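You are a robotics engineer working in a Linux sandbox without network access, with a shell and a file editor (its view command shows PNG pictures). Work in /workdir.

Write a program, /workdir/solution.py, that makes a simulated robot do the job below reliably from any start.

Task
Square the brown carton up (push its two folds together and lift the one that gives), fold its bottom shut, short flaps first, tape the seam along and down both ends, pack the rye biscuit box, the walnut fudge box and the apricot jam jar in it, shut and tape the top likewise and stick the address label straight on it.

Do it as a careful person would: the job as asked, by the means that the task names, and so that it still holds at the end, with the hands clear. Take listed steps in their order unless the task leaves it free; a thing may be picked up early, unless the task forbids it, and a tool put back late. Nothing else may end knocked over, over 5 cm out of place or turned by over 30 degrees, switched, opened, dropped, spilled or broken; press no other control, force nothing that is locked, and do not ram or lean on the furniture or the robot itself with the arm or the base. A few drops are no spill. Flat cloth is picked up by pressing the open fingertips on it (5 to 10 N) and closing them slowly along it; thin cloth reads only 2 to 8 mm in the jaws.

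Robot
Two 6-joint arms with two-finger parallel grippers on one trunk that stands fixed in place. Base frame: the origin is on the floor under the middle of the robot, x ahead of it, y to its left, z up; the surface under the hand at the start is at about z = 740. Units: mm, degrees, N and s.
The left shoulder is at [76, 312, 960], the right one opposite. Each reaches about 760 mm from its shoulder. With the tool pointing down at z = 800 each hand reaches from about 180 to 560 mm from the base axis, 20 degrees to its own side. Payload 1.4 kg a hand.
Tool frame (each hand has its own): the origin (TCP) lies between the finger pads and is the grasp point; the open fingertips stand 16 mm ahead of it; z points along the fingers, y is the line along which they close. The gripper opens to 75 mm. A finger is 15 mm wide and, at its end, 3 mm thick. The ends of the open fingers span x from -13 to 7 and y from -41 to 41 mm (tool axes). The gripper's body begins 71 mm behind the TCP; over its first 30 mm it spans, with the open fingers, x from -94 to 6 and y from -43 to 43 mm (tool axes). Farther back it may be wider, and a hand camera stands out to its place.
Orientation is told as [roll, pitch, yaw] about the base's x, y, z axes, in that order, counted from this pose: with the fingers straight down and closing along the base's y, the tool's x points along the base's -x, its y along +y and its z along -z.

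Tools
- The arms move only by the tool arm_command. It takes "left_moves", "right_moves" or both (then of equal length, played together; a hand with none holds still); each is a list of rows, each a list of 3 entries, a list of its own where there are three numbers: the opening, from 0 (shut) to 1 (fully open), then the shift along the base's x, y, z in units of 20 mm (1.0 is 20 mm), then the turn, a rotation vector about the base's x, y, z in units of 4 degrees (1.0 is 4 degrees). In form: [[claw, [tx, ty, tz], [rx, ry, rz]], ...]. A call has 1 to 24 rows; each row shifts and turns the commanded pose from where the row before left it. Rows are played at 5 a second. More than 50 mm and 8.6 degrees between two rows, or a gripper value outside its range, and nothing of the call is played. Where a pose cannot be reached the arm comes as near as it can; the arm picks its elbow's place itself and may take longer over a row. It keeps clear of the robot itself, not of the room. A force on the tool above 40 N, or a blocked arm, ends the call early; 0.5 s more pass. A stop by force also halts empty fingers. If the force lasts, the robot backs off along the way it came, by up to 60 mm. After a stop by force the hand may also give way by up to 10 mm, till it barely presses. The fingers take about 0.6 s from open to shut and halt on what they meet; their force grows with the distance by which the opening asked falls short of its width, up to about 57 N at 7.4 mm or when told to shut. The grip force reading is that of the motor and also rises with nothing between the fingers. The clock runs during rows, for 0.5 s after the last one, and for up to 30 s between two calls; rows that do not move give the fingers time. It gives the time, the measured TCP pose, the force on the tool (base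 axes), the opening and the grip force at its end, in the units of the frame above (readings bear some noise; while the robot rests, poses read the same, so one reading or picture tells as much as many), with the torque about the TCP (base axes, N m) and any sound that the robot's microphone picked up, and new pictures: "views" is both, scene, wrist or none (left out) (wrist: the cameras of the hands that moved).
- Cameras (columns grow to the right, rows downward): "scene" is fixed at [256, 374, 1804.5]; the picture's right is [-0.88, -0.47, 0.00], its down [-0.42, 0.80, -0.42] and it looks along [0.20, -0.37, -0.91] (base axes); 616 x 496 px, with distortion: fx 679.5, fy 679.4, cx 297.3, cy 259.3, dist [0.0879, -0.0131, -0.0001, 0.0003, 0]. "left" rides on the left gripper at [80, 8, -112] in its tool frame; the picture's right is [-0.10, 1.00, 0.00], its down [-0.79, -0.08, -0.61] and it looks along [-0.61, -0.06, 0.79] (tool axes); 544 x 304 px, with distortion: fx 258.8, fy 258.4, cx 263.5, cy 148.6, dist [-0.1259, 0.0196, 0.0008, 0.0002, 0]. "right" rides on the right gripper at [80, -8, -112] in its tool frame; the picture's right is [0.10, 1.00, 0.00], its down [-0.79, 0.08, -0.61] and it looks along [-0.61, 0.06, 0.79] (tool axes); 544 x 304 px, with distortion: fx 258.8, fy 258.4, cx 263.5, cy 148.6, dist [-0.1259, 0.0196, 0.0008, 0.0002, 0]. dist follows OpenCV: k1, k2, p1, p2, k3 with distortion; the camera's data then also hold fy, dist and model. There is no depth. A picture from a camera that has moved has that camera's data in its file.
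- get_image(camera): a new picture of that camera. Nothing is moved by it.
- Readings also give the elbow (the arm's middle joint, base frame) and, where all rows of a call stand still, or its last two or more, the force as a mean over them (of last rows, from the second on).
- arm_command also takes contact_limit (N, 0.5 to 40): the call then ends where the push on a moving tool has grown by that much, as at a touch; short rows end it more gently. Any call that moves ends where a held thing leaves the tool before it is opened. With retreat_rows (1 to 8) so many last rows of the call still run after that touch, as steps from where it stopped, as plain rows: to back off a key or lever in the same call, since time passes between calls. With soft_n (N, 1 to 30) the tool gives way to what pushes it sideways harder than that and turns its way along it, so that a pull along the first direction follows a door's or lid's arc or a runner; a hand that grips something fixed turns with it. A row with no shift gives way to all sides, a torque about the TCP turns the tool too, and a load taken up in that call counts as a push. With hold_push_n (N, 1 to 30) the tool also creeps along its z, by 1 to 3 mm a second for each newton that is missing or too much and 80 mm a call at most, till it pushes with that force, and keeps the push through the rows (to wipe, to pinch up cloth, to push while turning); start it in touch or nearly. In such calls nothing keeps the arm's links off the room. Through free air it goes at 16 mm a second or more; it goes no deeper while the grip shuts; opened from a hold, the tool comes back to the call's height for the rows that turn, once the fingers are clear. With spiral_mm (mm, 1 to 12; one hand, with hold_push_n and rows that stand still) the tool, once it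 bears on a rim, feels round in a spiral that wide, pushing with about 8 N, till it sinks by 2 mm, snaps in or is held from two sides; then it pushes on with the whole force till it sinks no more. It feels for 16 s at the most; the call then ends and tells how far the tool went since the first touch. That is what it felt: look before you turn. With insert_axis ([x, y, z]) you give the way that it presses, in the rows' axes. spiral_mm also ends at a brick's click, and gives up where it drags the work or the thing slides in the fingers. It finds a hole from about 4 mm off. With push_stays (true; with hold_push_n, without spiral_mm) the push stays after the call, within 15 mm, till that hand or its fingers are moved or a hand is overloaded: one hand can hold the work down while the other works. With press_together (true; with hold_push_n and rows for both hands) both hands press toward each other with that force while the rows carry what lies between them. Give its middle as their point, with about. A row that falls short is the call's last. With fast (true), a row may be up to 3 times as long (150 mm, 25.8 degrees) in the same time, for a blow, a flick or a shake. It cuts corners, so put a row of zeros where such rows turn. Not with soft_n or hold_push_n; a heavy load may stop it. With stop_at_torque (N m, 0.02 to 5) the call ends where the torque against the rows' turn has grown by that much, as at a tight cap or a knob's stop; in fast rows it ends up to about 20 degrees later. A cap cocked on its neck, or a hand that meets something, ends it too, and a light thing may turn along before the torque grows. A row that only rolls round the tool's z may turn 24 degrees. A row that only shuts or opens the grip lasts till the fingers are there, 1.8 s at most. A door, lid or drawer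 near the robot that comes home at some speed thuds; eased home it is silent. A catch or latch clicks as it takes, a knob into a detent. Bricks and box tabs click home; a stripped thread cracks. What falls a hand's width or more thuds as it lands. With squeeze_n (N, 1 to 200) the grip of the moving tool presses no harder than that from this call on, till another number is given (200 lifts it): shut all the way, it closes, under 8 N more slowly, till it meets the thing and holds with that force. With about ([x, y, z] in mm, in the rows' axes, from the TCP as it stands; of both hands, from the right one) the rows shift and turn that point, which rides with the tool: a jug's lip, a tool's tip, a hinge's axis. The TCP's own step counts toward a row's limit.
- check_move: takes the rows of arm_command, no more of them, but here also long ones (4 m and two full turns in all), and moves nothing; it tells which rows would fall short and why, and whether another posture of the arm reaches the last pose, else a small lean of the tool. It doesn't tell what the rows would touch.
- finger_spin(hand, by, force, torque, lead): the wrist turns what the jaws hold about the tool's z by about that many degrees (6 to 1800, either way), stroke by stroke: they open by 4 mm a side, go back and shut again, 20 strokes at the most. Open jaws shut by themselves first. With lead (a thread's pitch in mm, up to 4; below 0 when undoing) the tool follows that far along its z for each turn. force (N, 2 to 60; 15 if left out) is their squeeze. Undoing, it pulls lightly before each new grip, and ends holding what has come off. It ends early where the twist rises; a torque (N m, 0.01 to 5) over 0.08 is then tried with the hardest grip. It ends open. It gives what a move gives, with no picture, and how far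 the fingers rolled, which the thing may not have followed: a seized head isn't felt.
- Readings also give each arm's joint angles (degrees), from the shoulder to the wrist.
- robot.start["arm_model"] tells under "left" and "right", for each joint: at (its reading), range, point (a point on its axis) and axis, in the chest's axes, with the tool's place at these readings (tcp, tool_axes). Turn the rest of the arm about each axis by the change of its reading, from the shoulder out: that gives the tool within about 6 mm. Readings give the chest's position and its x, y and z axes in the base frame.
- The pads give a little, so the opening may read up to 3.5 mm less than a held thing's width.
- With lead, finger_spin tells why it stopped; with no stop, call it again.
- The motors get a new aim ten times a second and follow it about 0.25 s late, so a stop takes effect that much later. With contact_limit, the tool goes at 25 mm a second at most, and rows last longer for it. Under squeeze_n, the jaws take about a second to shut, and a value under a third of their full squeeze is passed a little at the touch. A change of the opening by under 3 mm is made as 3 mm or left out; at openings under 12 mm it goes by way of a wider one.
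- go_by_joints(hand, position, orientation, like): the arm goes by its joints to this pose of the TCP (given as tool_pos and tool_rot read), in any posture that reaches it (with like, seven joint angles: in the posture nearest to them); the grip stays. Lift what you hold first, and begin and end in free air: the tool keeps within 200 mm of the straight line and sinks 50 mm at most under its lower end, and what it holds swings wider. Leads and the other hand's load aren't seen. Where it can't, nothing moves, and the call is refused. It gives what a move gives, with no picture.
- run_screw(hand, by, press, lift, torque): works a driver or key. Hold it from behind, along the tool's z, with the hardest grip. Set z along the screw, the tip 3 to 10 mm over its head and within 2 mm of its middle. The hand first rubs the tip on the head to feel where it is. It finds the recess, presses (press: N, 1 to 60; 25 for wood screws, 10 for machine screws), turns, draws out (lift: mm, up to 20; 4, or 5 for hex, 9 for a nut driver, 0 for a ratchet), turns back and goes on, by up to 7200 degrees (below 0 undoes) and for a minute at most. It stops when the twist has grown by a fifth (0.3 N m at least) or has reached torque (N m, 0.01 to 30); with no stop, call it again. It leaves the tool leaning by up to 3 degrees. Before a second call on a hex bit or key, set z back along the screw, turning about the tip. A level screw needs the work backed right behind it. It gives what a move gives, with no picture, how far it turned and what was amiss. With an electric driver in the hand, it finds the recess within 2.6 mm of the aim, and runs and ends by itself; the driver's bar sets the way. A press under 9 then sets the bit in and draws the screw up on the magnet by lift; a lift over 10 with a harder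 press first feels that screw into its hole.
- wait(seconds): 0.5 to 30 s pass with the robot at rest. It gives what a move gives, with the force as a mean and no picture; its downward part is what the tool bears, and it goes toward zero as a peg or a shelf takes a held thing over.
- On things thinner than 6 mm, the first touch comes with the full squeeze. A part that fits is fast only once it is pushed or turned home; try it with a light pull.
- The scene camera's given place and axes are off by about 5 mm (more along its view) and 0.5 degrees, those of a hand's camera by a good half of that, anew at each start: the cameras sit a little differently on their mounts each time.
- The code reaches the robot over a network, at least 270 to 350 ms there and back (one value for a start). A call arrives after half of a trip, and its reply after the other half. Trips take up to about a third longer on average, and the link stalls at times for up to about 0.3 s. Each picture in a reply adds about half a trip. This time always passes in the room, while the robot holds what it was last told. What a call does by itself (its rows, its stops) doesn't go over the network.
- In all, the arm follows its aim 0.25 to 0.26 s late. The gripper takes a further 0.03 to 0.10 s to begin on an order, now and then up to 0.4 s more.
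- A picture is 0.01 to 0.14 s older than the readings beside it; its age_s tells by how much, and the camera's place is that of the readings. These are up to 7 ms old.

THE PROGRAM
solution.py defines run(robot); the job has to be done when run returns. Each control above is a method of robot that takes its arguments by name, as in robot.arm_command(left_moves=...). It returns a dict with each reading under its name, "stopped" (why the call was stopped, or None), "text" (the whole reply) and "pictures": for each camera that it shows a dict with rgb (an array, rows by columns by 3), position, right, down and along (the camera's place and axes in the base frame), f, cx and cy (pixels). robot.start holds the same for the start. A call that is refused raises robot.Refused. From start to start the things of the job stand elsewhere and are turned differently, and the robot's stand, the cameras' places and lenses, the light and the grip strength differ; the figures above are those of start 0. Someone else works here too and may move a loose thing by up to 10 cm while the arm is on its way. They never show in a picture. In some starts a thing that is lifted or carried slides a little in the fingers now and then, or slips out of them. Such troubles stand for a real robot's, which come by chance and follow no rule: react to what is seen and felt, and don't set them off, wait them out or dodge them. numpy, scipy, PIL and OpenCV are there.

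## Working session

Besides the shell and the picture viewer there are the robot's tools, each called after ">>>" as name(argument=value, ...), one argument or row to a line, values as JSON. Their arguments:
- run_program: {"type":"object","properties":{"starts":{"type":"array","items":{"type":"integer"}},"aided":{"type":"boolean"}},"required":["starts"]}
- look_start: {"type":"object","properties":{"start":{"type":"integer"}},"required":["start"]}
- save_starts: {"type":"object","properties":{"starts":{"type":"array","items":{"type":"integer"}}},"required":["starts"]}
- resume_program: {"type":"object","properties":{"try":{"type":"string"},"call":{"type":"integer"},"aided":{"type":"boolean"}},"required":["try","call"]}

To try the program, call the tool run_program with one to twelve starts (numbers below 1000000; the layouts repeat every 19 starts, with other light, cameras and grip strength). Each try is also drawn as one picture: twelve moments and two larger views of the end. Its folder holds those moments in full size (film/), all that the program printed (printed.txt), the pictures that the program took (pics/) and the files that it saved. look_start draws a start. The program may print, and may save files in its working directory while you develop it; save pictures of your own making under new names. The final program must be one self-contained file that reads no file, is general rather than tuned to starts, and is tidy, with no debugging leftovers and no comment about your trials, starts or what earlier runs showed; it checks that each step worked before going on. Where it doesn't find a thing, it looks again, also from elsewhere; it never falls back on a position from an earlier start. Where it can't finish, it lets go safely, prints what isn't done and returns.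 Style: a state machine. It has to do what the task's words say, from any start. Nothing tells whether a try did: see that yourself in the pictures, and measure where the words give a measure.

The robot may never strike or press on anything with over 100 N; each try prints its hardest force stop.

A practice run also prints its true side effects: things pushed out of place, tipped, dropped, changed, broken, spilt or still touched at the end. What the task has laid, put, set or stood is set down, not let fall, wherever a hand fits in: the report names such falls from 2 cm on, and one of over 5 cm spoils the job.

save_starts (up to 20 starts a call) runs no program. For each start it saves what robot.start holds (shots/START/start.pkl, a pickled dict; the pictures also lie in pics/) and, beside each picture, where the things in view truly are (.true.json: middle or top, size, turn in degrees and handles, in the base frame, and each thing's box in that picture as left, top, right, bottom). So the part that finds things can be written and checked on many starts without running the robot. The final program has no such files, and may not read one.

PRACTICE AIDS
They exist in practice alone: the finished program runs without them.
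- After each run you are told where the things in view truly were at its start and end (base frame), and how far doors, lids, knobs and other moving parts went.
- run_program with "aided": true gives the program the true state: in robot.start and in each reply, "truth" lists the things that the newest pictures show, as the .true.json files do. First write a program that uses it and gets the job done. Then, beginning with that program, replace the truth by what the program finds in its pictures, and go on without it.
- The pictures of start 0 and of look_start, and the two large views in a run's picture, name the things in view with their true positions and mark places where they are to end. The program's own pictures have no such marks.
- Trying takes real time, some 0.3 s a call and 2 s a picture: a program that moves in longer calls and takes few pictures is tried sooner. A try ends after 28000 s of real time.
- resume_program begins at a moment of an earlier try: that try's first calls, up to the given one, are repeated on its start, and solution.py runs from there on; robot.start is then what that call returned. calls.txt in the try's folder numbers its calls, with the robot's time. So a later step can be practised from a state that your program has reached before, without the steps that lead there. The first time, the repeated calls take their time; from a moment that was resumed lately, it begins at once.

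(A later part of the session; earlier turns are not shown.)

```bash
cd /workdir; cat dev/col.py dev/fold.py dev/gun.py dev/flap.py dev/srch.py dev/pinch.py
```

```text
from srch import *
from scipy.spatial import cKDTree
def cloud(h,g,skip=0):
    P={}; f=[]
    for z in np.r_[16:-72:-5.8]:
        if 16-z<skip: continue
        x0=np.interp(-z,[-16,42,65],[-13,-80,-94]); th=3+(16-z)*.27
        for x in np.linspace(x0,7,max(2,int((7-x0)/8))):
            for s in (1,-1): f+=[(x,s*g*37.5,z),(x,s*(g*37.5+th),z)]
    P['finger']=np.array(f)
    P['body']=np.array([(x,y,z) for x in np.linspace(-94,6,11) for y in np.linspace(-45,45,11) for z in (-71,-88)]+[(x,y,z) for x in (-90,-75) for y in (-20,0,20) for z in (-100,-115)])
    P['neck']=np.array([(-44+32*np.cos(a),32*np.sin(a),z) for a in np.arange(0,6.28,.4) for z in range(-96,-205,-12)])
    s=SIDE[h]
    P['stalk']=np.array([(x,8*s+a,-112+c) for x in range(-10,75,8) for a in (-5,5) for c in (-5,5)])
    P['cam']=np.array([(80+a,8*s+b,-112+c) for a in (-15,0,15) for b in (-12,0,12) for c in (-15,0,15)])
    return P
def hand(h,p,R,g=0,skip=0):
    P={k:p+v@R.T for k,v in cloud(h,g or 0,skip).items()}; r=ik(h,p,R,True)
    if r is not None:
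        k=r[1]; S=np.array([v for v in np.vstack([np.eye(3),-np.eye(3)])]+[U([a,b,c]) for a in (1,-1) for b in (1,-1) for c in (1,-1)])
        P['wrist']=np.vstack([k['w']+(k['j4']-k['w'])*t+36*S for t in np.linspace(0,1,5)])
        P['fore']=np.vstack([k['j4']+(k['el']-k['j4'])*t+34*S for t in np.linspace(0,1,14)])
    return P
def slab(o,u,v,th=3.5):
    """plate with corner o and edges u, v"""
    return o+u/2+v/2,np.c_[U(u),U(v),U(np.cross(u,v))],V(np.linalg.norm(u)/2,np.linalg.norm(v)/2,th/2)
def carton(C,a,f=(0,0,0,0),low=740):
    """C: middle of the rim at the long hinges; a: toward the near short wall; flaps near, far, left, right"""
    d=rot(Z,-90)@a; B={}
    for (k,n,t,D_,L,dz),A in zip((('N',a,d,101,148,-4),('F',-a,d,101,148,-4),('L',d,a,77,200,0),('R',-d,a,77,200,0)),f):
        H=C+n*D_+Z*dz; B['w'+k]=slab(H-t*L/2,t*L,Z*(low-H[2]))
        if A is not None: B['f'+k]=slab(H-t*L/2,t*L,arc(H,n,A,75,0)-H)
    return B
def dist(P,b):
    d=np.abs((P-b[0])@b[1])-b[2]; return (np.linalg.norm(np.maximum(d,0),axis=1)+np.minimum(d.max(1),0)).min()
def clear(P,B,lim=12,no=()):
    o=sorted((dist(v,b),k,n) for k,v in P.items() for n,b in B.items() if (k,n) not in no and n not in no)
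    return ' '.join(f'{k}-{n}:{d:.0f}' for d,k,n in o[:4] if d<lim)
def apart(A,B):
    o=min((cKDTree(v).query(w)[0].min(),k,n) for k,v in A.items() for n,w in B.items()); return f'{o[1]}/{o[2]}:{o[0]:.0f}'
def az(t): return V(np.cos(np.radians(t)),np.sin(np.radians(t)),0)
def dirn(t,pitch): return az(t)*np.cos(np.radians(pitch))-Z*np.sin(np.radians(pitch))
def Q(h,p,R,*_):
    q=ik(h,p,R); return 'NONE' if q is None else I(q)+f'm{margin(h,p,R):.0f}'
class Trim:
    """follows paths with the joints' give made up for"""
    def __init__(s,b): s.b=b; s.e={h:np.zeros(3) for h in HANDS}
    def path(s,gain=.8,lim=28,axes=(1,1,0),**W):
        kw={k:W.pop(k) for k in list(W) if k not in HANDS}
        r=s.b.path(**{h:[(w[0]+s.e[h],*w[1:]) for w in x] for h,x in W.items()},**kw)
        for h,x in W.items():
            e=s.e[h]+gain*(x[-1][0]-s.b.pos(h))*axes; s.e[h]=e*min(1,lim/max(np.linalg.norm(e),1e-6))
        return r
def where(b):
    b.img(); b.angles(); C,a,th=box(b); return C,a,rot(Z,-90)@a,np.degrees(np.arctan2(a[1],a[0]))

def guard(b,tr):
    n=max(len(v) for v in tr.values()); w=(1e9,)
    for i in list(range(0,n,2))+[n-1]:
        H={h:np.vstack(list(hand(h,*(tr[h][min(i,len(tr[h])-1)] if h in tr else (*b.cmd[h],b.grip[h]))).values()))[::2] for h in HANDS}
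        w=min(w,(cKDTree(H['left']).query(H['right'],distance_upper_bound=40)[0].min(),i))
    if w[0]<22: print(f'  [{b.n+1}] hands {w[0]:.0f} apart in row {w[1]}/{n}')
    if w[0]<4: raise SystemExit
Bot.guard=guard
def roller(b):
    """true roller centre and gun axes"""
    g=b.T['red tape gun']; Rg=b.ori('right')@D.T@rot(Z,180).T; c=V(*g['centre']); u=U(V(*g['handles'][0])-c); w=U(Rg@V(-94,-17,0)); n=np.cross(w,u)
    Rg=rm(np.degrees(n))@Rg; return c+Rg@V(141.5,-50.5,0),Rg
def strained(h,p,R,loads):
    q=ik(h,p,R); J=fk(h,q)[2]
    F=sum(f for f,_ in loads); T=sum(np.cross(at-p,f) for f,at in loads)
    return fk(h,q+np.degrees((J[:3].T@F+J[3:].T@T)/1000/KP))[:2]
class Gun:
    def __init__(s,b,C,a):
        s.b=b; s.C=C; s.a=a; s.d=rot(Z,-90)@a; s.M=np.c_[a,s.d,Z]; s.e=b.S.get('ge',np.zeros(3)); s.dR=b.S.get('gR',np.eye(3))
    def pose(s,x,z,al,fa=0,fz=0,o=0):
        P=s.C+s.a*x+Z*z+s.d*o; g=G(s.a,al); p,R=tool(s.a,P,al)
        p,R=strained('right',p,R,[(s.a*fa+Z*fz,P),(4.5*Z,P+g@V(-120,45,0))])
        return P+s.e+s.dR@(p-P),s.dR@R,0
    def st(s,tag=''):
        b=s.b; b.img(); o,Rg=roller(b); al=np.degrees(np.arctan2(-Rg[:,0]@s.a,-Rg[2,0]))
        print(b.n,tag,I((o-s.C)@s.M),'al %.0f'%al,I(rv(Rg@G(s.a,al).T)@s.M),'F',I(b.F('right')@s.M),I(b.F('left')@s.M),'box',I((box(b)[0]-s.C)@s.M) if 'brown carton' in b.fresh else ''); return o,Rg
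    def learn(s,x,z,al,n=2):
        for k in range(n):
            s.b.go(right=s.pose(x,z,al),v=15); o,Rg=s.st('learn')
            s.e=s.e+s.C+s.a*x+Z*z-o; s.dR=G(s.a,al)@Rg.T@s.dR; s.b.S.update(ge=s.e,gR=s.dR)
    def run(s,W,**kw):
        for w in W: s.b.go(right=s.pose(*w),**{'v':7,'w':3,**kw}); s.st(str(w))
def forkR(G0,d,th,off,F,phi=30,W=0):
    y=rot(d,th)@np.cross(Z,d); z=d*np.cos(np.radians(phi))+np.cross(y,d)*np.sin(np.radians(phi)); R=frame(z,y=y)
    t=G0-d*(79+off); p=t-R@V(-13,0,16)
    return (*strained('right',p,R,[(d*F+Z*W,t)]),1)
def forkL(G0,d,off,F,W=0):
    a=np.cross(Z,d); R=frame(-d*.66-Z*.48-a*.58,y=d+Z*-.6); t=G0+d*(79+off); p=t-R@V(7,-3,16)
    return (*strained('left',p,R,[(-d*F+Z*W,t)]),0)
def corner(R,n,g=0):
    """the fingertip corner that leads along n (tool axes)"""
    m=R.T@n; return V(7 if m[0]>0 else -13,(3+37.5*g)*np.sign(m[1]),16)
def pivot(G0,d,off,F,W=0):
    a=np.cross(Z,d); o={}
    for h,n,R in (('left',-d,frame(-d*.66-Z*.48-a*.58,y=d+Z*-.6)),('right',d,frame(d*.8-Z*.5+a*.3,y=a))):
        t=G0-n*(79+off); o[h]=(*strained(h,t-R@corner(R,n),R,[(n*F+Z*W,t)]),0)
    return o
def inpose(C,a,s,o,z,pitch,tilt=0):
    """left hand over/in the carton: along the seam, tilted sideways (+: fingers point to +d)"""
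    d=rot(Z,-90)@a; R=frame(-a*np.cos(np.radians(pitch))-Z*np.sin(np.radians(pitch)),y=d)
    return V(C[0],C[1],z)+a*s+d*o,rot(a,-tilt*np.sign(np.cross(a,Z)@d))@R
def pickpose(c,t,pitch,back,z):
    """left hand pointing along azimuth t, on a thing at c, 'back' mm past its middle"""
    return V(c[0],c[1],z)+az(t)*back,frame(dirn(t,pitch),y=az(t+90))
from col import *
class Box:
    """rim frame: s along the seam (toward the near end), o across (toward the left flap), z above the long hinges"""
    def __init__(k,C,T): k.C=V(*C); k.T=T; k.a=az(T); k.d=az(T-90); k.M=np.c_[k.a,k.d,Z]
    def at(k,s,o,z): return k.C+k.M@[s,o,z]
    def vec(k,s,o,z): return k.M@[s,o,z]
    def flap(k,name,A,r,t,off=2):
        """point on the outer face of a flap and the push that folds it"""
        n,e,D_,dz={'N':(k.a,k.d,101,-4),'F':(-k.a,k.d,101,-4),'L':(k.d,k.a,77,0),'R':(-k.d,k.a,77,0)}[name]
        A=np.radians(A); u=Z*np.cos(A)-n*np.sin(A); w=n*np.cos(A)+Z*np.sin(A)
        return k.C+n*D_+Z*dz+e*t+u*r+w*off,-w
def touch(h,t,R,n,g=0,F=None,pt=None):
    p=t-R@(corner(R,n,g) if pt is None else pt)
    return (*(strained(h,p,R,[(F,t)]) if F is not None else (p,R)),g,p)
def crease(A,r): return np.interp(A,[-1,0,12,100],[0,0,340,420])/r
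def pN(k,A,off=2,r=None,ff=1):
    r=r or np.interp(A,[50,90],[61,50]); t,n=k.flap('N',A,r,np.interp(A,[45,80],[-5,16]),off); R=rot(k.a,np.interp(A,[30,80],[0,6]))@frame(dirn(k.T+180,np.interp(A,[15,45,85],[22,32,44])),y=k.d); return touch('left',t,R,n,0,n*crease(A,r)*ff)
def RF(k,roll,pitch=70): return rot(np.cross(k.a,Z),roll)@frame(dirn(k.T-90,pitch),y=k.a)
def pF(k,A,off=2,r=60,ff=1):
    t,n=k.flap('F',A,r,np.interp(A,[35,70],[-5,-32]),off); R=RF(k,np.interp(A,[0,60],[12,20]),np.interp(A,[0,40,90],[42,50,67])); sg=np.sign(R[:,1]@k.a)
    return touch('right',t,R,n,1,n*crease(A,r)*ff,V(7,-sg*37.5,16))
def pFork(k,z,roll=0,F=(0,0,0),o=-36):
    R=RF(k,roll); sg=np.sign(R[:,1]@k.a); t=k.at(-38.5,o,z); p=t-R@V(7,-sg*38.5,16)
    return (*strained('right',p,R,[(k.vec(*F),k.at(0,o,z))]),1,p)
def pL(k,A,off=2,r=58,s=62,ff=1,F=(0,0,0)):
    t,n=k.flap('L',A,r,s,off); R=frame(k.vec(-.62,-.55,-.58),y=k.vec(0,.8,-.6)); return touch('left',t,R,n,0,n*crease(A,r)*ff+k.vec(*F))
def pR(k,A,off=2,r=60,s=0,ff=1,F=(0,0,0)):
    t,n=k.flap('R',A,r,s,off); R=rot(np.cross(k.a,Z),15)@frame(dirn(k.T-90,np.interp(A,[15,45,90],[18,32,52])),y=k.a); return touch('right',t,R,n,0,n*crease(A,r)*ff+k.vec(*F))
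def pHold(k,z,F=0,s=80,o=0,g=.8,pit=52):
    R=frame(dirn(k.T+180,pit),y=k.d); t=k.at(s,o,z); p=t-R@V(7,0,16); return (*strained('left',p,R,[(-Z*F,t)]),g,p)
def spread(k,long,w,z,f=0):
    """both closed hands inside, bearing outward on the top edges of two facing flaps; w: outward of the hinges"""
    if long: W=(('left',k.at(15,77+w,z),rot(k.a,18)@frame(dirn(k.T+180,58),y=k.d),k.d,V(-3,11,-12)),('right',k.at(15,-77-w,z),frame(dirn(k.T-90,52),y=k.a),-k.d,V(7,0,-12)))
    else: W=(('left',k.at(101+w,-10,z-4),frame(dirn(k.T+180,65),y=k.d),k.a,V(7,0,-12)),('right',k.at(-101-w,-10,z-4),frame(dirn(k.T-100,50),y=k.a),-k.a,V(-3,11,-12)))
    o={}
    for h,t,R,n,pt in W:
        pt=pt*[1,np.sign(R[:,1]@n),1]; o[h]=(*strained(h,t-R@pt,R,[(n*f,t)]),0)
    return o
def pPinch(k,A,pit,back=0,g=0,dz=-3,s=88,r=54,F=0):
    M=rot(k.a,PS*A); R=M@frame(dirn(k.T+180,pit),y=k.d); p=k.at(s,77,dz)+M@Z*r-R[:,2]*back; return (*strained('left',p,R,[(-k.d*F,p)]),g,p)
PS=-1
def chk(tag,k,f,L,R,no=()):
    B=carton(k.C,k.a,f); HL=hand('left',*L[:3],skip=8); HR=hand('right',*R[:3],skip=8)
    print(tag,Q('left',*L),Q('right',*R),apart(HL,HR),'|',clear(HL,B,6,no),'|',clear(HR,B,6,no))
class Follow:
    """paths whose ends are checked against the readings; what is missing is added to the next ones"""
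    def __init__(s,b): s.b=b; s.e={h:np.zeros(3) for h in HANDS}
    def path(s,gain=.6,lim=16,**W):
        kw={k:W.pop(k) for k in list(W) if k not in HANDS}
        r=s.b.path(**{h:[(w[0]+s.e[h],*w[1:3]) for w in x] for h,x in W.items()},**kw)
        for h,x in W.items():
            e=s.e[h]+gain*(x[-1][3]-s.b.pos(h)); s.e[h]=e*min(1,lim/max(np.linalg.norm(e),1e-6))
        return r
def pL(k,A,off=2,r=60,s=66,ff=1,F=(0,0,0),pit=45):
    t,n=k.flap('L',A,r,s,off); R=rot(k.a,PS*-14)@frame(dirn(k.T+180,pit),y=k.d); return touch('left',t,R,n,0,n*crease(A,r)*ff+k.vec(*F),V(7,0,16))
class Dev:
    def __init__(s,b,end='top'): s.b=b; s.end=end; s.k=s.see()
    def see(s):
        b=s.b; b.img(); t=b.T['brown carton']
        if s.end=='top': return Box(V(*t['centre'][:2],848)+76*az(t['yaw']-90),t['yaw'])
        C,a,th=box(b); return Box((*C[:2],922),np.degrees(np.arctan2(a[1],a[0])))
    def rep(s,tag,lim=28):
        b=s.b; k=s.k; n=s.see(); N=zip('NFLR',('right','left','back','front') if s.end=='top' else ('left','right','back','front'))
        print(b.n,tag,*[I((b.pos(h)-k.C)@k.M)+'F'+I(b.F(h)@k.M) for h in HANDS],'box',I((n.C-k.C)@k.M),'%.0f'%(n.T-k.T),*[f"{c}{b.T[f'{x} {s.end} flap']['now']:.0f}" for c,x in N if f'{x} {s.end} flap' in b.fresh])
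        if np.linalg.norm(n.C-k.C)>lim: raise SystemExit
if __name__=='__main__':
  for C,T in (((420,10,922),150),):
    k=Box(C,T)
    for lg in (1,0):
        for w,z in ((-8,115),(-8,80),(0,75),(40,64)):
            P=spread(k,lg,w,z); A=-32 if w>10 else 0; chk(f'sp{lg},{w},{z}',k,(0,0,A,A) if lg else (A,A,0,0),P['left'],P['right'])
    for A,B in ((0,0),(30,30),(50,40),(65,48),(80,55),(95,62),(95,75),(95,90)): chk(f'S{A},{B}',k,(A,B,-10,-10),pN(k,A,ff=0),pF(k,B,ff=0))
    chk('fork',k,(95,95,-10,-10),pN(k,95,r=35,ff=0),pFork(k,-6,8)); chk('fork',k,(95,95,-10,-10),pN(k,95,ff=0),pFork(k,-6,8))
    for A in (0,30,60,90): chk(f'L{A}',k,(95,95,A,0),pL(k,A,ff=0),pFork(k,-8))
    for A in (0,45,90): chk(f'R{A}',k,(90,90,90,A),pL(k,90,ff=0),pR(k,A,ff=0))
    chk('hold',k,(90,90,47,90),pHold(k,55),pR(k,90,ff=0)); chk('hold',k,(90,90,90,90),pHold(k,2),pR(k,90,ff=0))
def give(h,p,R,t,F):
    s,Rs=strained(h,p,R,[(F,t)]); return -(s+Rs@R.T@(t-p)-t)
def look(h,eye,target,zmin=850,near=None):
    """tool pose that puts the hand camera at eye looking at target, the hand above zmin"""
    s=SIDE[h]; cp=V(80,8*s,-112); al=U(V(-.61,-.06*s,.79)); rt=V(-.1*s,1,0); rt=U(rt-al*(rt@al)); C=np.c_[rt,np.cross(al,rt),al]
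    d=U(V(*target)-eye); best=None
    for r in range(0,360,10):
        x=U(rot(d,r)@np.cross(d,Z+.01)); R=np.c_[x,np.cross(d,x),d]@C.T; p=eye-R@cp
        low=min(v[:,2].min() for v in hand(h,p,R,1).values()); m=min(margin(h,p,R),20)+min(0,low-zmin)
        q=ik(h,p,R); m-=0 if q is None else abs(q[5])*.05
        if best is None or m>best[0]: best=(m,p,R)
    return best[1:],best[0]
from lib import *
D=rpy(0,0,0)
def G(t,al):
    a=np.radians(al); gx=-t*np.sin(a)-Z*np.cos(a); gz=np.cross(Z,t); return np.c_[gx,np.cross(gz,gx),gz]
def tool(t,P,al): g=G(t,al); return P+g@V(-175,33.5,-5),g@rot(Z,180)@D
def lookat(h,eye,target,roll=0):
    """tool pose that puts the hand camera at eye looking at target"""
    s=SIDE[h]; cp=V(80,8*s,-112); al=V(-.61,-.06*s,.79); al/=np.linalg.norm(al); rt=V(-.1*s,1,0); rt-=al*(rt@al); rt/=np.linalg.norm(rt); C=np.c_[rt,np.cross(al,rt),al]
    d=V(*target)-eye; d/=np.linalg.norm(d); best=None
    for r in range(0,360,10):
        x=np.cross(d,Z+.01); x=rot(d,r)@x/np.linalg.norm(x); R=np.c_[x,np.cross(d,x),d]@C.T; p=eye-R@cp
        m=min(margin(h,p,R),15)+ (p[2]-eye[2])*.05
        if best is None or m>best[0]: best=(m,p,R)
    return best[1:]
def pics(run='last',n=6,cols=2,scale=1.0):
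    import glob
    from sheet import sheet
    run=sorted(glob.glob('/workdir/runs/*'))[-1] if run=='last' else glob.glob(f'/workdir/runs/{run}*')[0]
    sheet(sorted(glob.glob(run+'/pics/*.png'))[-n:],'/workdir/v/a.png',cols,scale)
from gun import *
def U(v): v=np.array(v,float); return v/np.linalg.norm(v)
def lean(v):
    """tool pointing down, leaned so that it points along v"""
    v=U(v); a=np.cross(-Z,v); n=np.linalg.norm(a)
    return D if n<1e-9 else rot(a,np.degrees(np.arctan2(n,-v[2])))@D
def tip(t,R,g=None): return (t-16*R[:,2],R,g)
def arc(H,n,a,r,off=4):
    a=np.radians(a); return H+r*(Z*np.cos(a)-n*np.sin(a))+off*(n*np.cos(a)+Z*np.sin(a))
def fork(n,ln,cam):
    """fingers lean outward (n) by ln, closing axis along the hinge; cam=+1: camera outward"""
    a=np.radians(ln); z=-Z*np.cos(a)-n*np.sin(a); return frame(z,x=cam*(n*np.cos(a)-Z*np.sin(a)))
from flap import *
def vik(hand,p,R):
    """vectorised ik: p (...,3), R (...,3,3) -> q (...,6), margin"""
    s=SIDE[hand]; z=R[...,2]; w=p-166.3*z-44*R[...,0]-[60,300*s,960]
    a=np.arctan2(w[...,1],w[...,0]); u=np.stack([np.cos(a),np.sin(a),0*a],-1); v=np.stack([-np.sin(a),np.cos(a),0*a],-1)
    yaw=np.arcsin(np.clip((z*v).sum(-1),-1,1)); pit=np.arctan2(-z[...,2]+0*a,(z*u).sum(-1))
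    e=u*np.cos(pit)[...,None]-Z*np.sin(pit)[...,None]; up=u*np.sin(pit)[...,None]+Z*np.cos(pit)[...,None]
    side=v*np.cos(yaw)[...,None]-e*np.sin(yaw)[...,None]
    roll=np.arctan2((R[...,1]*up).sum(-1),(R[...,1]*side).sum(-1))
    r=np.hypot(w[...,0],w[...,1])-20-74*np.cos(pit); h=w[...,2]+74*np.sin(pit); d=np.maximum(np.hypot(r,h),20)
    A=np.degrees(np.arccos(np.clip((264**2+d*d-FORE**2)/(528*d),-1,1))); B=np.degrees(np.arccos(np.clip((264**2+FORE**2-d*d)/(528*FORE),-1,1)))
    q2=90-np.degrees(np.arctan2(h,r))-A; fp=q2+90-B+FA
    q=np.stack([-s*np.degrees(a),q2,90+fp-q2,np.degrees(pit)-fp,90+s*np.degrees(yaw),-s*np.degrees(roll)],-1)
    m=np.minimum(np.minimum(q-LIM[:,0],LIM[:,1]-q).min(-1),(264+FORE-d)*.6)
    return q,m
def oris(maxtilt=80,step=10,rolls=range(0,360,15)):
    out=[]
    for t in range(0,maxtilt+1,step):
        n=max(1,int(round(360*np.sin(np.radians(t))/step)))
        for k in range(n):
            a=2*np.pi*k/n; L=lean(-Z*np.cos(np.radians(t))+np.sin(np.radians(t))*V(np.cos(a),np.sin(a),0))
            out+=[L@rot(Z,r) for r in rolls]
    return np.array(out)
O=oris()
def best(h,tips,want,extra=None,mm=8,back=16):
    """one orientation for all tip points, z nearest to want"""
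    m=np.min([vik(h,t-back*O[:,:,2],O)[1] for t in tips],0)
    c=np.degrees(np.arccos(np.clip(O[:,:,2]@U(want),-1,1)))+10*np.maximum(mm-m,0)-.2*np.minimum(m,30)
    if extra is not None: c=c+extra(O)
    i=np.argmin(c); return O[i]
if __name__=='__main__':
    R=rpy(20,-30,40); print(ik('right',V(400,-100,900),R),vik('right',V(400,-100,900),R))
    H={'left':V(310,57,918),'right':V(453,-88,918)}; N={'left':V(-.52,.85,0),'right':V(.52,-.85,0)}
    for h in HANDS:
        for A in ([0,30],[30,60],[60,90],[90,125]):
            T=[arc(H[h],N[h],a,58) for a in A]+([arc(H[h],N[h],0,58,30)] if A[0]==0 else []); R=best(h,T,-Z-N[h]*.5); print(h,A,R[:,2]*100,to_rpy(R),ik(h,T[0]-16*R[:,2],R))
def box(b,end='bottom'):
    """centre of the rim, long axis toward the left wall, skew (from truth)"""
    T=b.T; c=T['brown carton']; y=np.radians(c['yaw']); lw=[T[k]['now'] for k in ('left wall','right wall') if k in b.fresh]+[180-T[k]['now'] for k in ('back wall',) if k in b.fresh]
    th=lw[0] if lw else 90; a=-V(np.cos(y),np.sin(y),0); s=1 if end=='bottom' else -1
    d=rot(Z,-s*(180-th))@a
    C=V(*c['centre'])+76*d; C[2]+=53
    return C,a,th
def plough(H,n,a,pitch=12,ln=-12,off=-10):
    """pose that presses the flap (hinge H, outward n) to angle a with the sloped side of the fingers"""
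    t=np.cross(Z,n); t=t*np.sign(t[0]+1e-9)
    R=rot(np.cross(t,Z),pitch)@fork(n,np.interp(a,[50,90],[ln,ln/3]),1)
    back=np.interp(a,[30,65],[28,0]); r=np.interp(a,[55,90,120],[75,62,60])
    e=arc(H,n,a,r,0)+Z*np.interp(a,[60,100],[off,0])-n*0
    return e-R@V(-13-back*.75+np.interp(a,[60,90],[0,8]),0,16-back*.66),R,0
def plough(H,n,a,pitch=12,ln=-12,back=24,off=-9,t=None):
    """pose that presses the flap (hinge H, outward n) to angle a with the sloped side of the fingers"""
    t=np.cross(Z,n); t=t*np.sign(t[0]+1e-9)
    R=rot(np.cross(t,Z),pitch)@fork(n,np.interp(a,[57,100],[ln,0]),1)
    if a<=57: return arc(H,n,a,75,0)+Z*off-R@V(-13-back*.75,0,16-back*.66),R,0
    return arc(H,n,a,75-back,0)+Z*off-R@V(-13,0,16),R,0
def plough(H,n,a,pitch=15,ln=-26,back=18,off=-8,t=None):
    """pose that presses the flap (hinge H, outward n) to angle a with the sloped side of the fingers"""
    t=np.cross(Z,n); t=t*np.sign(t[0]+1e-9); a1=47-ln
    R=rot(np.cross(t,Z),np.interp(a,[60,110],[pitch,8]))@fork(n,np.interp(a,[a1,110],[ln,-4]),1)
    if a<=a1: return arc(H,n,a,75,0)+Z*off-R@V(-13-back*.75,0,16-back*.66),R,0
    return arc(H,n,a,75-back,0)+Z*off-R@V(-13,0,16),R,0
from gun import *
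def hold(H,az,a,sg,r=52):
    d=rot(Z,az)@X; u=-d*np.cos(np.radians(a))+Z*np.sin(np.radians(a))
    return H+u*r,frame(-u,x=sg*np.cross(Z,d))
if __name__=='__main__':
  for sg in (1,-1):
    for H,az,a,r in ((V(298,-139,893),0,45,100),(V(298,-139,893),0,45,52),(V(298,-139,893),0,60,52),(V(360,-100,893),0,35,100),(V(360,-100,893),0,35,52),(V(330,-100,1000),0,70,52),(V(330,-100,1000),60,70,52),(V(380,-80,977),60,70,52),(V(440,25,921),60,75,52),(V(440,25,921),60,90,52)):
        print(sg,H,az,a,r,ik('right',*hold(H,az,a,sg,r)))
```

```bash
cd /workdir; cat dev/see.py dev/z.py dev/p.py dev/lay.py
```

```text
import numpy as np, cv2
from scipy.ndimage import gaussian_filter1d
from lib import *
from flap import U
TABLE=740.
def ramp(x,a,b): return np.clip((x-a)/(b-a),0,1)
def block(mid,size,R=np.eye(3),stuff='robot'): return (np.asarray(mid,float),np.asarray(R,float),np.asarray(size,float)/2,stuff)
def drum(mid,r,h,stuff,R=np.eye(3)):
    return [block(mid,(2*r*.983,2*r*.263,h),R@RZ30[i],stuff) for i in range(6)]
RZ30=[rot(Z,30*i) for i in range(6)]
def rod(a,b,w,stuff='robot'):
    n=b-a; return block((a+b)/2,(w,w,np.linalg.norm(n)+w/2),frame(n,y=np.cross(n,Z)+1e-6),stuff)
def moved(blocks,p,R): return [(p+R@m,R@A,h,s) for m,A,h,s in blocks]
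def stack(blocks): return [np.array([b[i] for b in blocks]) for i in range(3)]
def cast(eye,dirs,blocks):
    """first block that each ray meets (-1: none), its distance and the face's normal"""
    mid,A,half=stack(blocks)
    o=np.einsum('bi,bij->bj',eye-mid,A); d=np.einsum('ni,bij->nbj',dirs,A); d=np.where(np.abs(d)<1e-9,1e-9,d)
    near=-o/d-half/np.abs(d); far=-o/d+half/np.abs(d); t=near.max(2)
    t=np.where((t<far.min(2))&(t>0),t,np.inf); b=t.argmin(1); i=np.arange(len(dirs)); face=near[i,b].argmax(1)
    return np.where(np.isfinite(t[i,b]),b,-1),t[i,b],A[b,:,face]
class View:
    def __init__(s,pic,white=None):
        s.eye=np.array(pic['position'],float); s.R=np.c_[pic['right'],pic['down'],pic['along']].astype(float)
        s.K=np.array([[pic['f'],0,pic['cx']],[0,pic.get('fy',pic['f']),pic['cy']],[0,0,1.]]); s.dist=np.array(pic.get('dist',[0]*5),float)
        s.rgb=np.asarray(pic['rgb']); s.h,s.w=s.rgb.shape[:2]; s.hide=[]
        f=cv2.GaussianBlur(s.rgb.astype(np.float32),(0,0),.8)+6; L=np.log(f)
        F=np.stack([np.log(f.mean(2)),L[...,0]-L[...,2],L[...,0]+L[...,2]-2*L[...,1]],-1)
        s.white=s.table_colour(F) if white is None else white; s.F=(F-s.white).astype(np.float32); s.maps={}
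    def table_colour(s,F):
        g=np.mgrid[200:700:8,-600:600:8].reshape(2,-1).T; uv=s.project(np.c_[g,np.full(len(g),TABLE)]); uv=uv[s.inside(uv)].astype(int)
        v=F[uv[:,1],uv[:,0]] if len(uv)>300 else F.reshape(-1,3)
        v=v[(v[:,0]>np.percentile(v[:,0],90)-.6)&(v[:,0]<5.52)]
        v=v[v[:,1]<np.percentile(v[:,1],12)+.2]; return np.median(v,0)
    def inside(s,uv,m=1): return (uv[...,0]>m)&(uv[...,0]<s.w-1-m)&(uv[...,1]>m)&(uv[...,1]<s.h-1-m)
    def project(s,P):
        c=(np.asarray(P,float)-s.eye)@s.R; z=np.maximum(c[...,2],1e-3); x=c[...,0]/z; y=c[...,1]/z; r=np.minimum(x*x+y*y,3); k1,k2,p1,p2,k3=s.dist
        return np.stack([(x*k+2*p1*x*y+p2*(r+2*x*x))*s.K[0,0]+s.K[0,2],(y*k+2*p2*x*y+p1*(r+2*y*y))*s.K[1,1]+s.K[1,2]],-1)
    def ray(s,uv):
        uv=np.asarray(uv,float); n=cv2.undistortPointsIter(uv.reshape(-1,1,2),s.K,s.dist,None,None,(3,20,1e-7)).reshape(-1,2)
        d=np.c_[n,np.ones(len(n))]@s.R.T; return (d/np.linalg.norm(d,axis=1,keepdims=True)).reshape(uv.shape[:-1]+(3,))
    def at(s,uv,z):
        d=s.ray(uv); return s.eye+d*((z-s.eye[2])/d[...,2])[...,None]
    def like(s,stuff):
        """how much each pixel looks like that stuff, 0 to 1"""
        if stuff not in s.maps:
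            L,a,b=np.moveaxis(s.F,-1,0); warm=ramp(a,.14,.28)
            s.maps[stuff]={'card':lambda:warm*ramp(a,1.25,1.0)*ramp(b,-.42,-.26)*ramp(b,.45,.25)*ramp(L,-2.4,-1.9),
                'blue':lambda:ramp(a,-.2,-.38)*ramp(L,-1.9,-1.5),
                'yellow':lambda:ramp(a,.3,.55)*ramp(b,-.2,-.36),
                'jar':lambda:np.maximum(warm*ramp(b,-.14,-.26),ramp(a,.55,.75)),
                'roll':lambda:ramp(a,.45,.7)*ramp(b,.55,.3),
                'red':lambda:ramp(a,.25,.45)*ramp(b,.25,.45),
                'dark':lambda:ramp(L,-.35,-.6)*ramp(a,.12,0),
                'white':lambda:ramp(L,-.35,0)*ramp(a,.22,.1)}[stuff]().astype(np.float32)
        return s.maps[stuff]
    def read(s,im,uv):
        uv=uv.astype(np.float32); return cv2.remap(im,uv[...,0],uv[...,1],cv2.INTER_LINEAR,borderMode=cv2.BORDER_REPLICATE)
CORNERS=[(k,np.roll([0,i,j],k)) for k in range(3) for i in (1,-1) for j in (1,-1)]
def points(blocks,own,loc):
    mid,A,half=stack(blocks); return mid[own]+np.einsum('nij,nj->ni',A[own],loc*half[own])
def outline(view,blocks,step=7):
    """samples on the edges that the view shows: block, place on it, normal in the picture (outward), stuff outside"""
    own,loc,tan=[],[],[]
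    for i,(mid,A,half,stuff) in enumerate(blocks):
        if stuff=='robot': continue
        scale=view.K[0,0]/max(np.linalg.norm(mid-view.eye),60)
        for k,c in CORNERS:
            n=min(int(2*half[k]*scale/step+.5),24)
            for t in (np.arange(n)+.5)/max(n,1)*2-1: own.append(i); loc.append(c+np.eye(3)[k]*t); tan.append(A[:,k])
    own,loc,tan=np.array(own),np.array(loc),np.array(tan); P=points(blocks,own,loc); uv=view.project(P)
    t=view.project(P+tan)-uv; size=np.linalg.norm(t,axis=1); depth=np.linalg.norm(P-view.eye,axis=1)
    keep=view.inside(uv,3)&((P-view.eye)@view.R[:,2]>.45*depth)&(size*depth/view.K[0,0]>.3)
    own,loc,tan,P,uv,t,depth=own[keep],loc[keep],tan[keep],P[keep],uv[keep],t[keep]/size[keep,None],depth[keep]
    if not len(own): return own,loc,uv,[]
    n=t[:,::-1]*[1,-1]; everything=blocks+view.hide
    (a,ta,na),(b,tb,nb)=[cast(view.eye,view.ray(uv+s*.25*n),everything) for s in (-1,1)]
    flip=tb<ta; n[flip]*=-1; a,b,ta,tb=np.where(flip,b,a),np.where(flip,a,b),np.minimum(ta,tb),np.maximum(ta,tb)
    names=np.array([x[3] for x in everything]+[''])
    keep=((a==own)|(b==own))&(np.abs(ta-depth)<4)&(names[a]==names[own])&((tb-ta>3)|(np.abs((na*nb).sum(1))<.8)|(names[a]!=names[b]))
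    return own[keep],loc[keep],n[keep],names[b][keep]
def evidence(view,uv,n,inner,outer,reach):
    """for each sample and each step of half a pixel along its normal: how much an edge of its kind shows there"""
    d=np.arange(-reach-3,reach+3.1,.5); t=n[:,::-1]*[1,-1]
    G=[uv[:,None]+d[None,:,None]*n[:,None]+k*t[:,None] for k in (-2,0,2)]
    def read(im): return sum(view.read(im,g) for g in G)/3
    F=read(view.F); g=F[:,8:-4]-F[:,4:-8]; g=np.sqrt((g**2*[1,1.5,.7]).sum(-1))
    peak=ramp(g/(cv2.dilate(g,np.ones((1,7),np.uint8))+1e-6),.75,1); E=peak*g*g/(g*g+.11**2)
    for stuff in set(inner):
        m=read(view.like(stuff)); ins,out=np.maximum(m[:,1:-11],m[:,3:-9]),m[:,12:]; same=(outer==stuff)[:,None]
        E=np.where((inner==stuff)[:,None],E*np.where(same,.6*ins*np.maximum(out,.4),ins*(1-.8*out)),E)
    return E*view.inside(G[1][:,6:-6],2)
def fit(views,model,x,cov,tries=60,rounds=3,rng=np.random.default_rng(0),noise=2.5):
    """model(x) gives the blocks as each view has them; the most likely x near the given one, its covariance, and the share of edges found"""
    x0=np.array(x,float); x=x0.copy(); cov=np.diag(np.square(cov)) if np.ndim(cov)==1 else cov; Lc=np.linalg.cholesky(cov); k=len(x); u=np.zeros(k)
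    for rnd in range(rounds):
        B=model(x); near=[model(x+.01*Lc[:,j]) for j in range(k)]; parts=[]
        for i,v in enumerate(views):
            own,loc,n,outer=outline(v,B[i])
            if len(own):
                uv=v.project(points(B[i],own,loc)); J=np.stack([((v.project(points(b[i],own,loc))-uv)*n).sum(1)*100 for b in near],1)
                parts.append((v,uv,n,np.array([b[3] for b in B[i]])[own],outer,J))
        if not parts: return x0,cov,0.,0
        J=np.vstack([p[5] for p in parts]); spread=np.percentile(np.linalg.norm(J,axis=1),80)
        reach=int(np.clip(2.5*spread,6,60)) if rnd==0 else int(np.clip(spread*.6/rnd,5,14))
        E=np.vstack([evidence(*p[:5],reach) for p in parts]); d=np.arange(-reach,reach+.1,.5); rows=np.arange(len(E))
        H=u+np.vstack([np.zeros(k),rng.normal(size=(tries,k))*(1 if rnd==0 else .2/rnd)]); look=lambda T,e:T[rows,np.clip(np.rint((e+reach)*2).astype(int),0,len(d)-1)]*(np.abs(e)<=reach)
        for sigma in [s for s in (9,6,4,4,2.5,2.5,1.6,1.6,1,1,1) if s<=reach/2.5]:
            mass=gaussian_filter1d(E,2*sigma,axis=1,mode='constant')*sigma*2.5/1.2; shift=gaussian_filter1d(E*d,2*sigma,axis=1,mode='constant')*sigma*2.5/1.2/(mass+1e-6)
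            e=(H-u)@J.T; m=look(mass,e); w=m/(m+.3)/(noise*max(sigma/2,1))**2
            A=np.einsum('hn,ni,nj->hij',w,J,J,optimize=True)+np.eye(k); H=H+np.linalg.solve(A,((w*(look(shift,e)-e))@J-H)[...,None])[...,0]
        m=look(mass,(H-u)@J.T); best=np.argmax(np.log(np.minimum(m,1)+.3).sum(1)/3-.5*(H*H).sum(1)); u=H[best]; x=x0+Lc@u
    found=m[best]>.3
    return x,Lc@np.linalg.inv(A[best])@Lc.T,found.mean(),len(found)
def draw(view,blocks,k=2,im=None,col=(0,255,0)):
    if im is None: im=cv2.resize(view.rgb,None,fx=k,fy=k,interpolation=cv2.INTER_CUBIC)
    own,loc,n,outer=outline(view,blocks,5)
    if len(own):
        for p in view.project(points(blocks,own,loc)): cv2.circle(im,tuple(int(x) for x in np.rint((p+.5)*k-.5)),1,col,-1)
    return im
# models
def flat(x,y,t): return moved([block((75,0,10),(352,256,3.5),stuff='card'),block((75,0,2),(350,256,3.5),stuff='card')],V(x,y,TABLE),rot(Z,t))
def goods(name,x,y,t):
    b={'rye':[block((0,0,20),(115,55,40),stuff='blue')],'fudge':[block((0,0,18),(105,52,36),stuff='yellow')],'jar':drum((0,0,25),26.5,50,'jar')}[name]
    return moved(b,V(x,y,TABLE),rot(Z,t))
def feeder(x,y,t): return moved([block((0,0,37),(120,118,74),stuff='dark'),block((0,-30,75),(70,105,.4),stuff='white')],V(x,y,TABLE),rot(Z,t))
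def gun(x,y,t): return moved(drum((38,8,31),54.5,50,'roll')+[block((-83,-17,29),(139,22,30),stuff='red')],V(x,y,TABLE),rot(Z,t))
def arm(h,p,R,g,pad=0,own=False):
    B=[block((-44,0,-82),(104+pad,96+pad,30+pad)),block((-44,0,-150),(66+pad,66+pad,120)),block((35,8*SIDE[h],-112),(120+pad,24+pad,26+pad))]
    for s in (1,-1):
        for z,x0 in ((8,-20),(-8,-38),(-24,-58),(-40,-80),(-60,-95)):
            th=3+(24-z)*.27; B.append(block(((x0+7)/2,s*(g*37.5+th/2),z),(7-x0+pad,th+pad,18+pad)))
    if own: return moved(B[:1]+B[3:],p,R)
    B=moved(B,p,R); r=ik(h,p,R,True)
    if r is not None: k=r[1]; B+=[rod(k['w'],k['j4'],76+pad),rod(k['j4'],k['el']+Z*15,80+pad),rod(k['el'],k['sh'],80+pad)]
    return B
def loadpic(f):
    from PIL import Image
    d=json.load(open(f.replace('.png','.json'))); d['rgb']=np.array(Image.open(f).convert('RGB')); return d
def truthblocks(T):
    B=[]; q=lambda k:(*T[k]['centre'][:2],T[k]['yaw'])
    for k,f in (('brown carton',flat),('label feeder',feeder),('red tape gun',gun),('rye biscuit box',lambda *a:goods('rye',*a)),('walnut fudge box',lambda *a:goods('fudge',*a)),('apricot jam jar',lambda *a:goods('jar',*a))):
        if k in T: B+=f(*q(k))
    return B
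def campose(view,B,prior):
    """error of the camera (true minus told): shift and turn about the eye"""
    def model(x): R=rm(-x[3:]); return [moved(B,view.eye-R@(view.eye+x[:3]),R)]
    x,c,s,n=fit([view],model,np.zeros(6),[prior[0]]*3+[prior[1]]*3); return x,np.sqrt(np.diag(c)),s,n,model(x)[0]
import sys,glob,cv2,numpy as np
from cam import *
# zoomed crops of the last scene pictures round a point
run=sorted(glob.glob('/workdir/runs/*_start*'))[-1] if sys.argv[1]=='last' else glob.glob(f'/workdir/runs/{sys.argv[1]}*')[0]
idx=eval('np.s_[%s]'%sys.argv[2]); P=np.array(eval(sys.argv[3]),float); w=int(sys.argv[4]) if len(sys.argv)>4 else 110; cols=int(sys.argv[5]) if len(sys.argv)>5 else 3
F=sorted(glob.glob(run+'/pics/*scene.png'))[idx]; T=[]
for f in F:
    c=Cam.load(f); u,v=c.proj(P); k=200/w
    im=cv2.warpAffine(c.rgb,np.array([[k,0,200-k*u],[0,k,200-k*v]]),(400,400),flags=cv2.INTER_CUBIC); cv2.putText(im,f.split('/')[-1][:3],(4,14),0,.5,(255,255,0)); T.append(im)
while len(T)%cols: T.append(T[0]*0)
Image.fromarray(np.vstack([np.hstack(T[i:i+cols]) for i in range(0,len(T),cols)])).save('/workdir/v/a.png')
import sys; from gun import pics
pics('last',int(sys.argv[1]),int(sys.argv[2]),float(sys.argv[3]))
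import json,glob,numpy as np
def truth(n):
    T={}
    for f in sorted(glob.glob(f'/workdir/shots/{n}/pics/*.true.json')):
        for t in json.load(open(f))['things']: T.setdefault(t['name'].replace('brown carton ',''),t)
    return T
if __name__=='__main__':
  for n in range(19):
    T=truth(n); o=f'{n:2d}'
    for k in ('brown carton','rye biscuit box','walnut fudge box','apricot jam jar','label feeder','red tape gun'):
        t=T.get(k); o+=' | '+(f"{t['centre'][0]:.0f},{t['centre'][1]:.0f},{t['yaw']:.0f}" if t else '-')
    o+=' | '+str([ (k[:7],[round(x) for x in t['centre'][:2]],t['yaw']) for k,t in T.items() if 'leaf' in k or 'board' in k or 'guide' in k])
    print(o)
```

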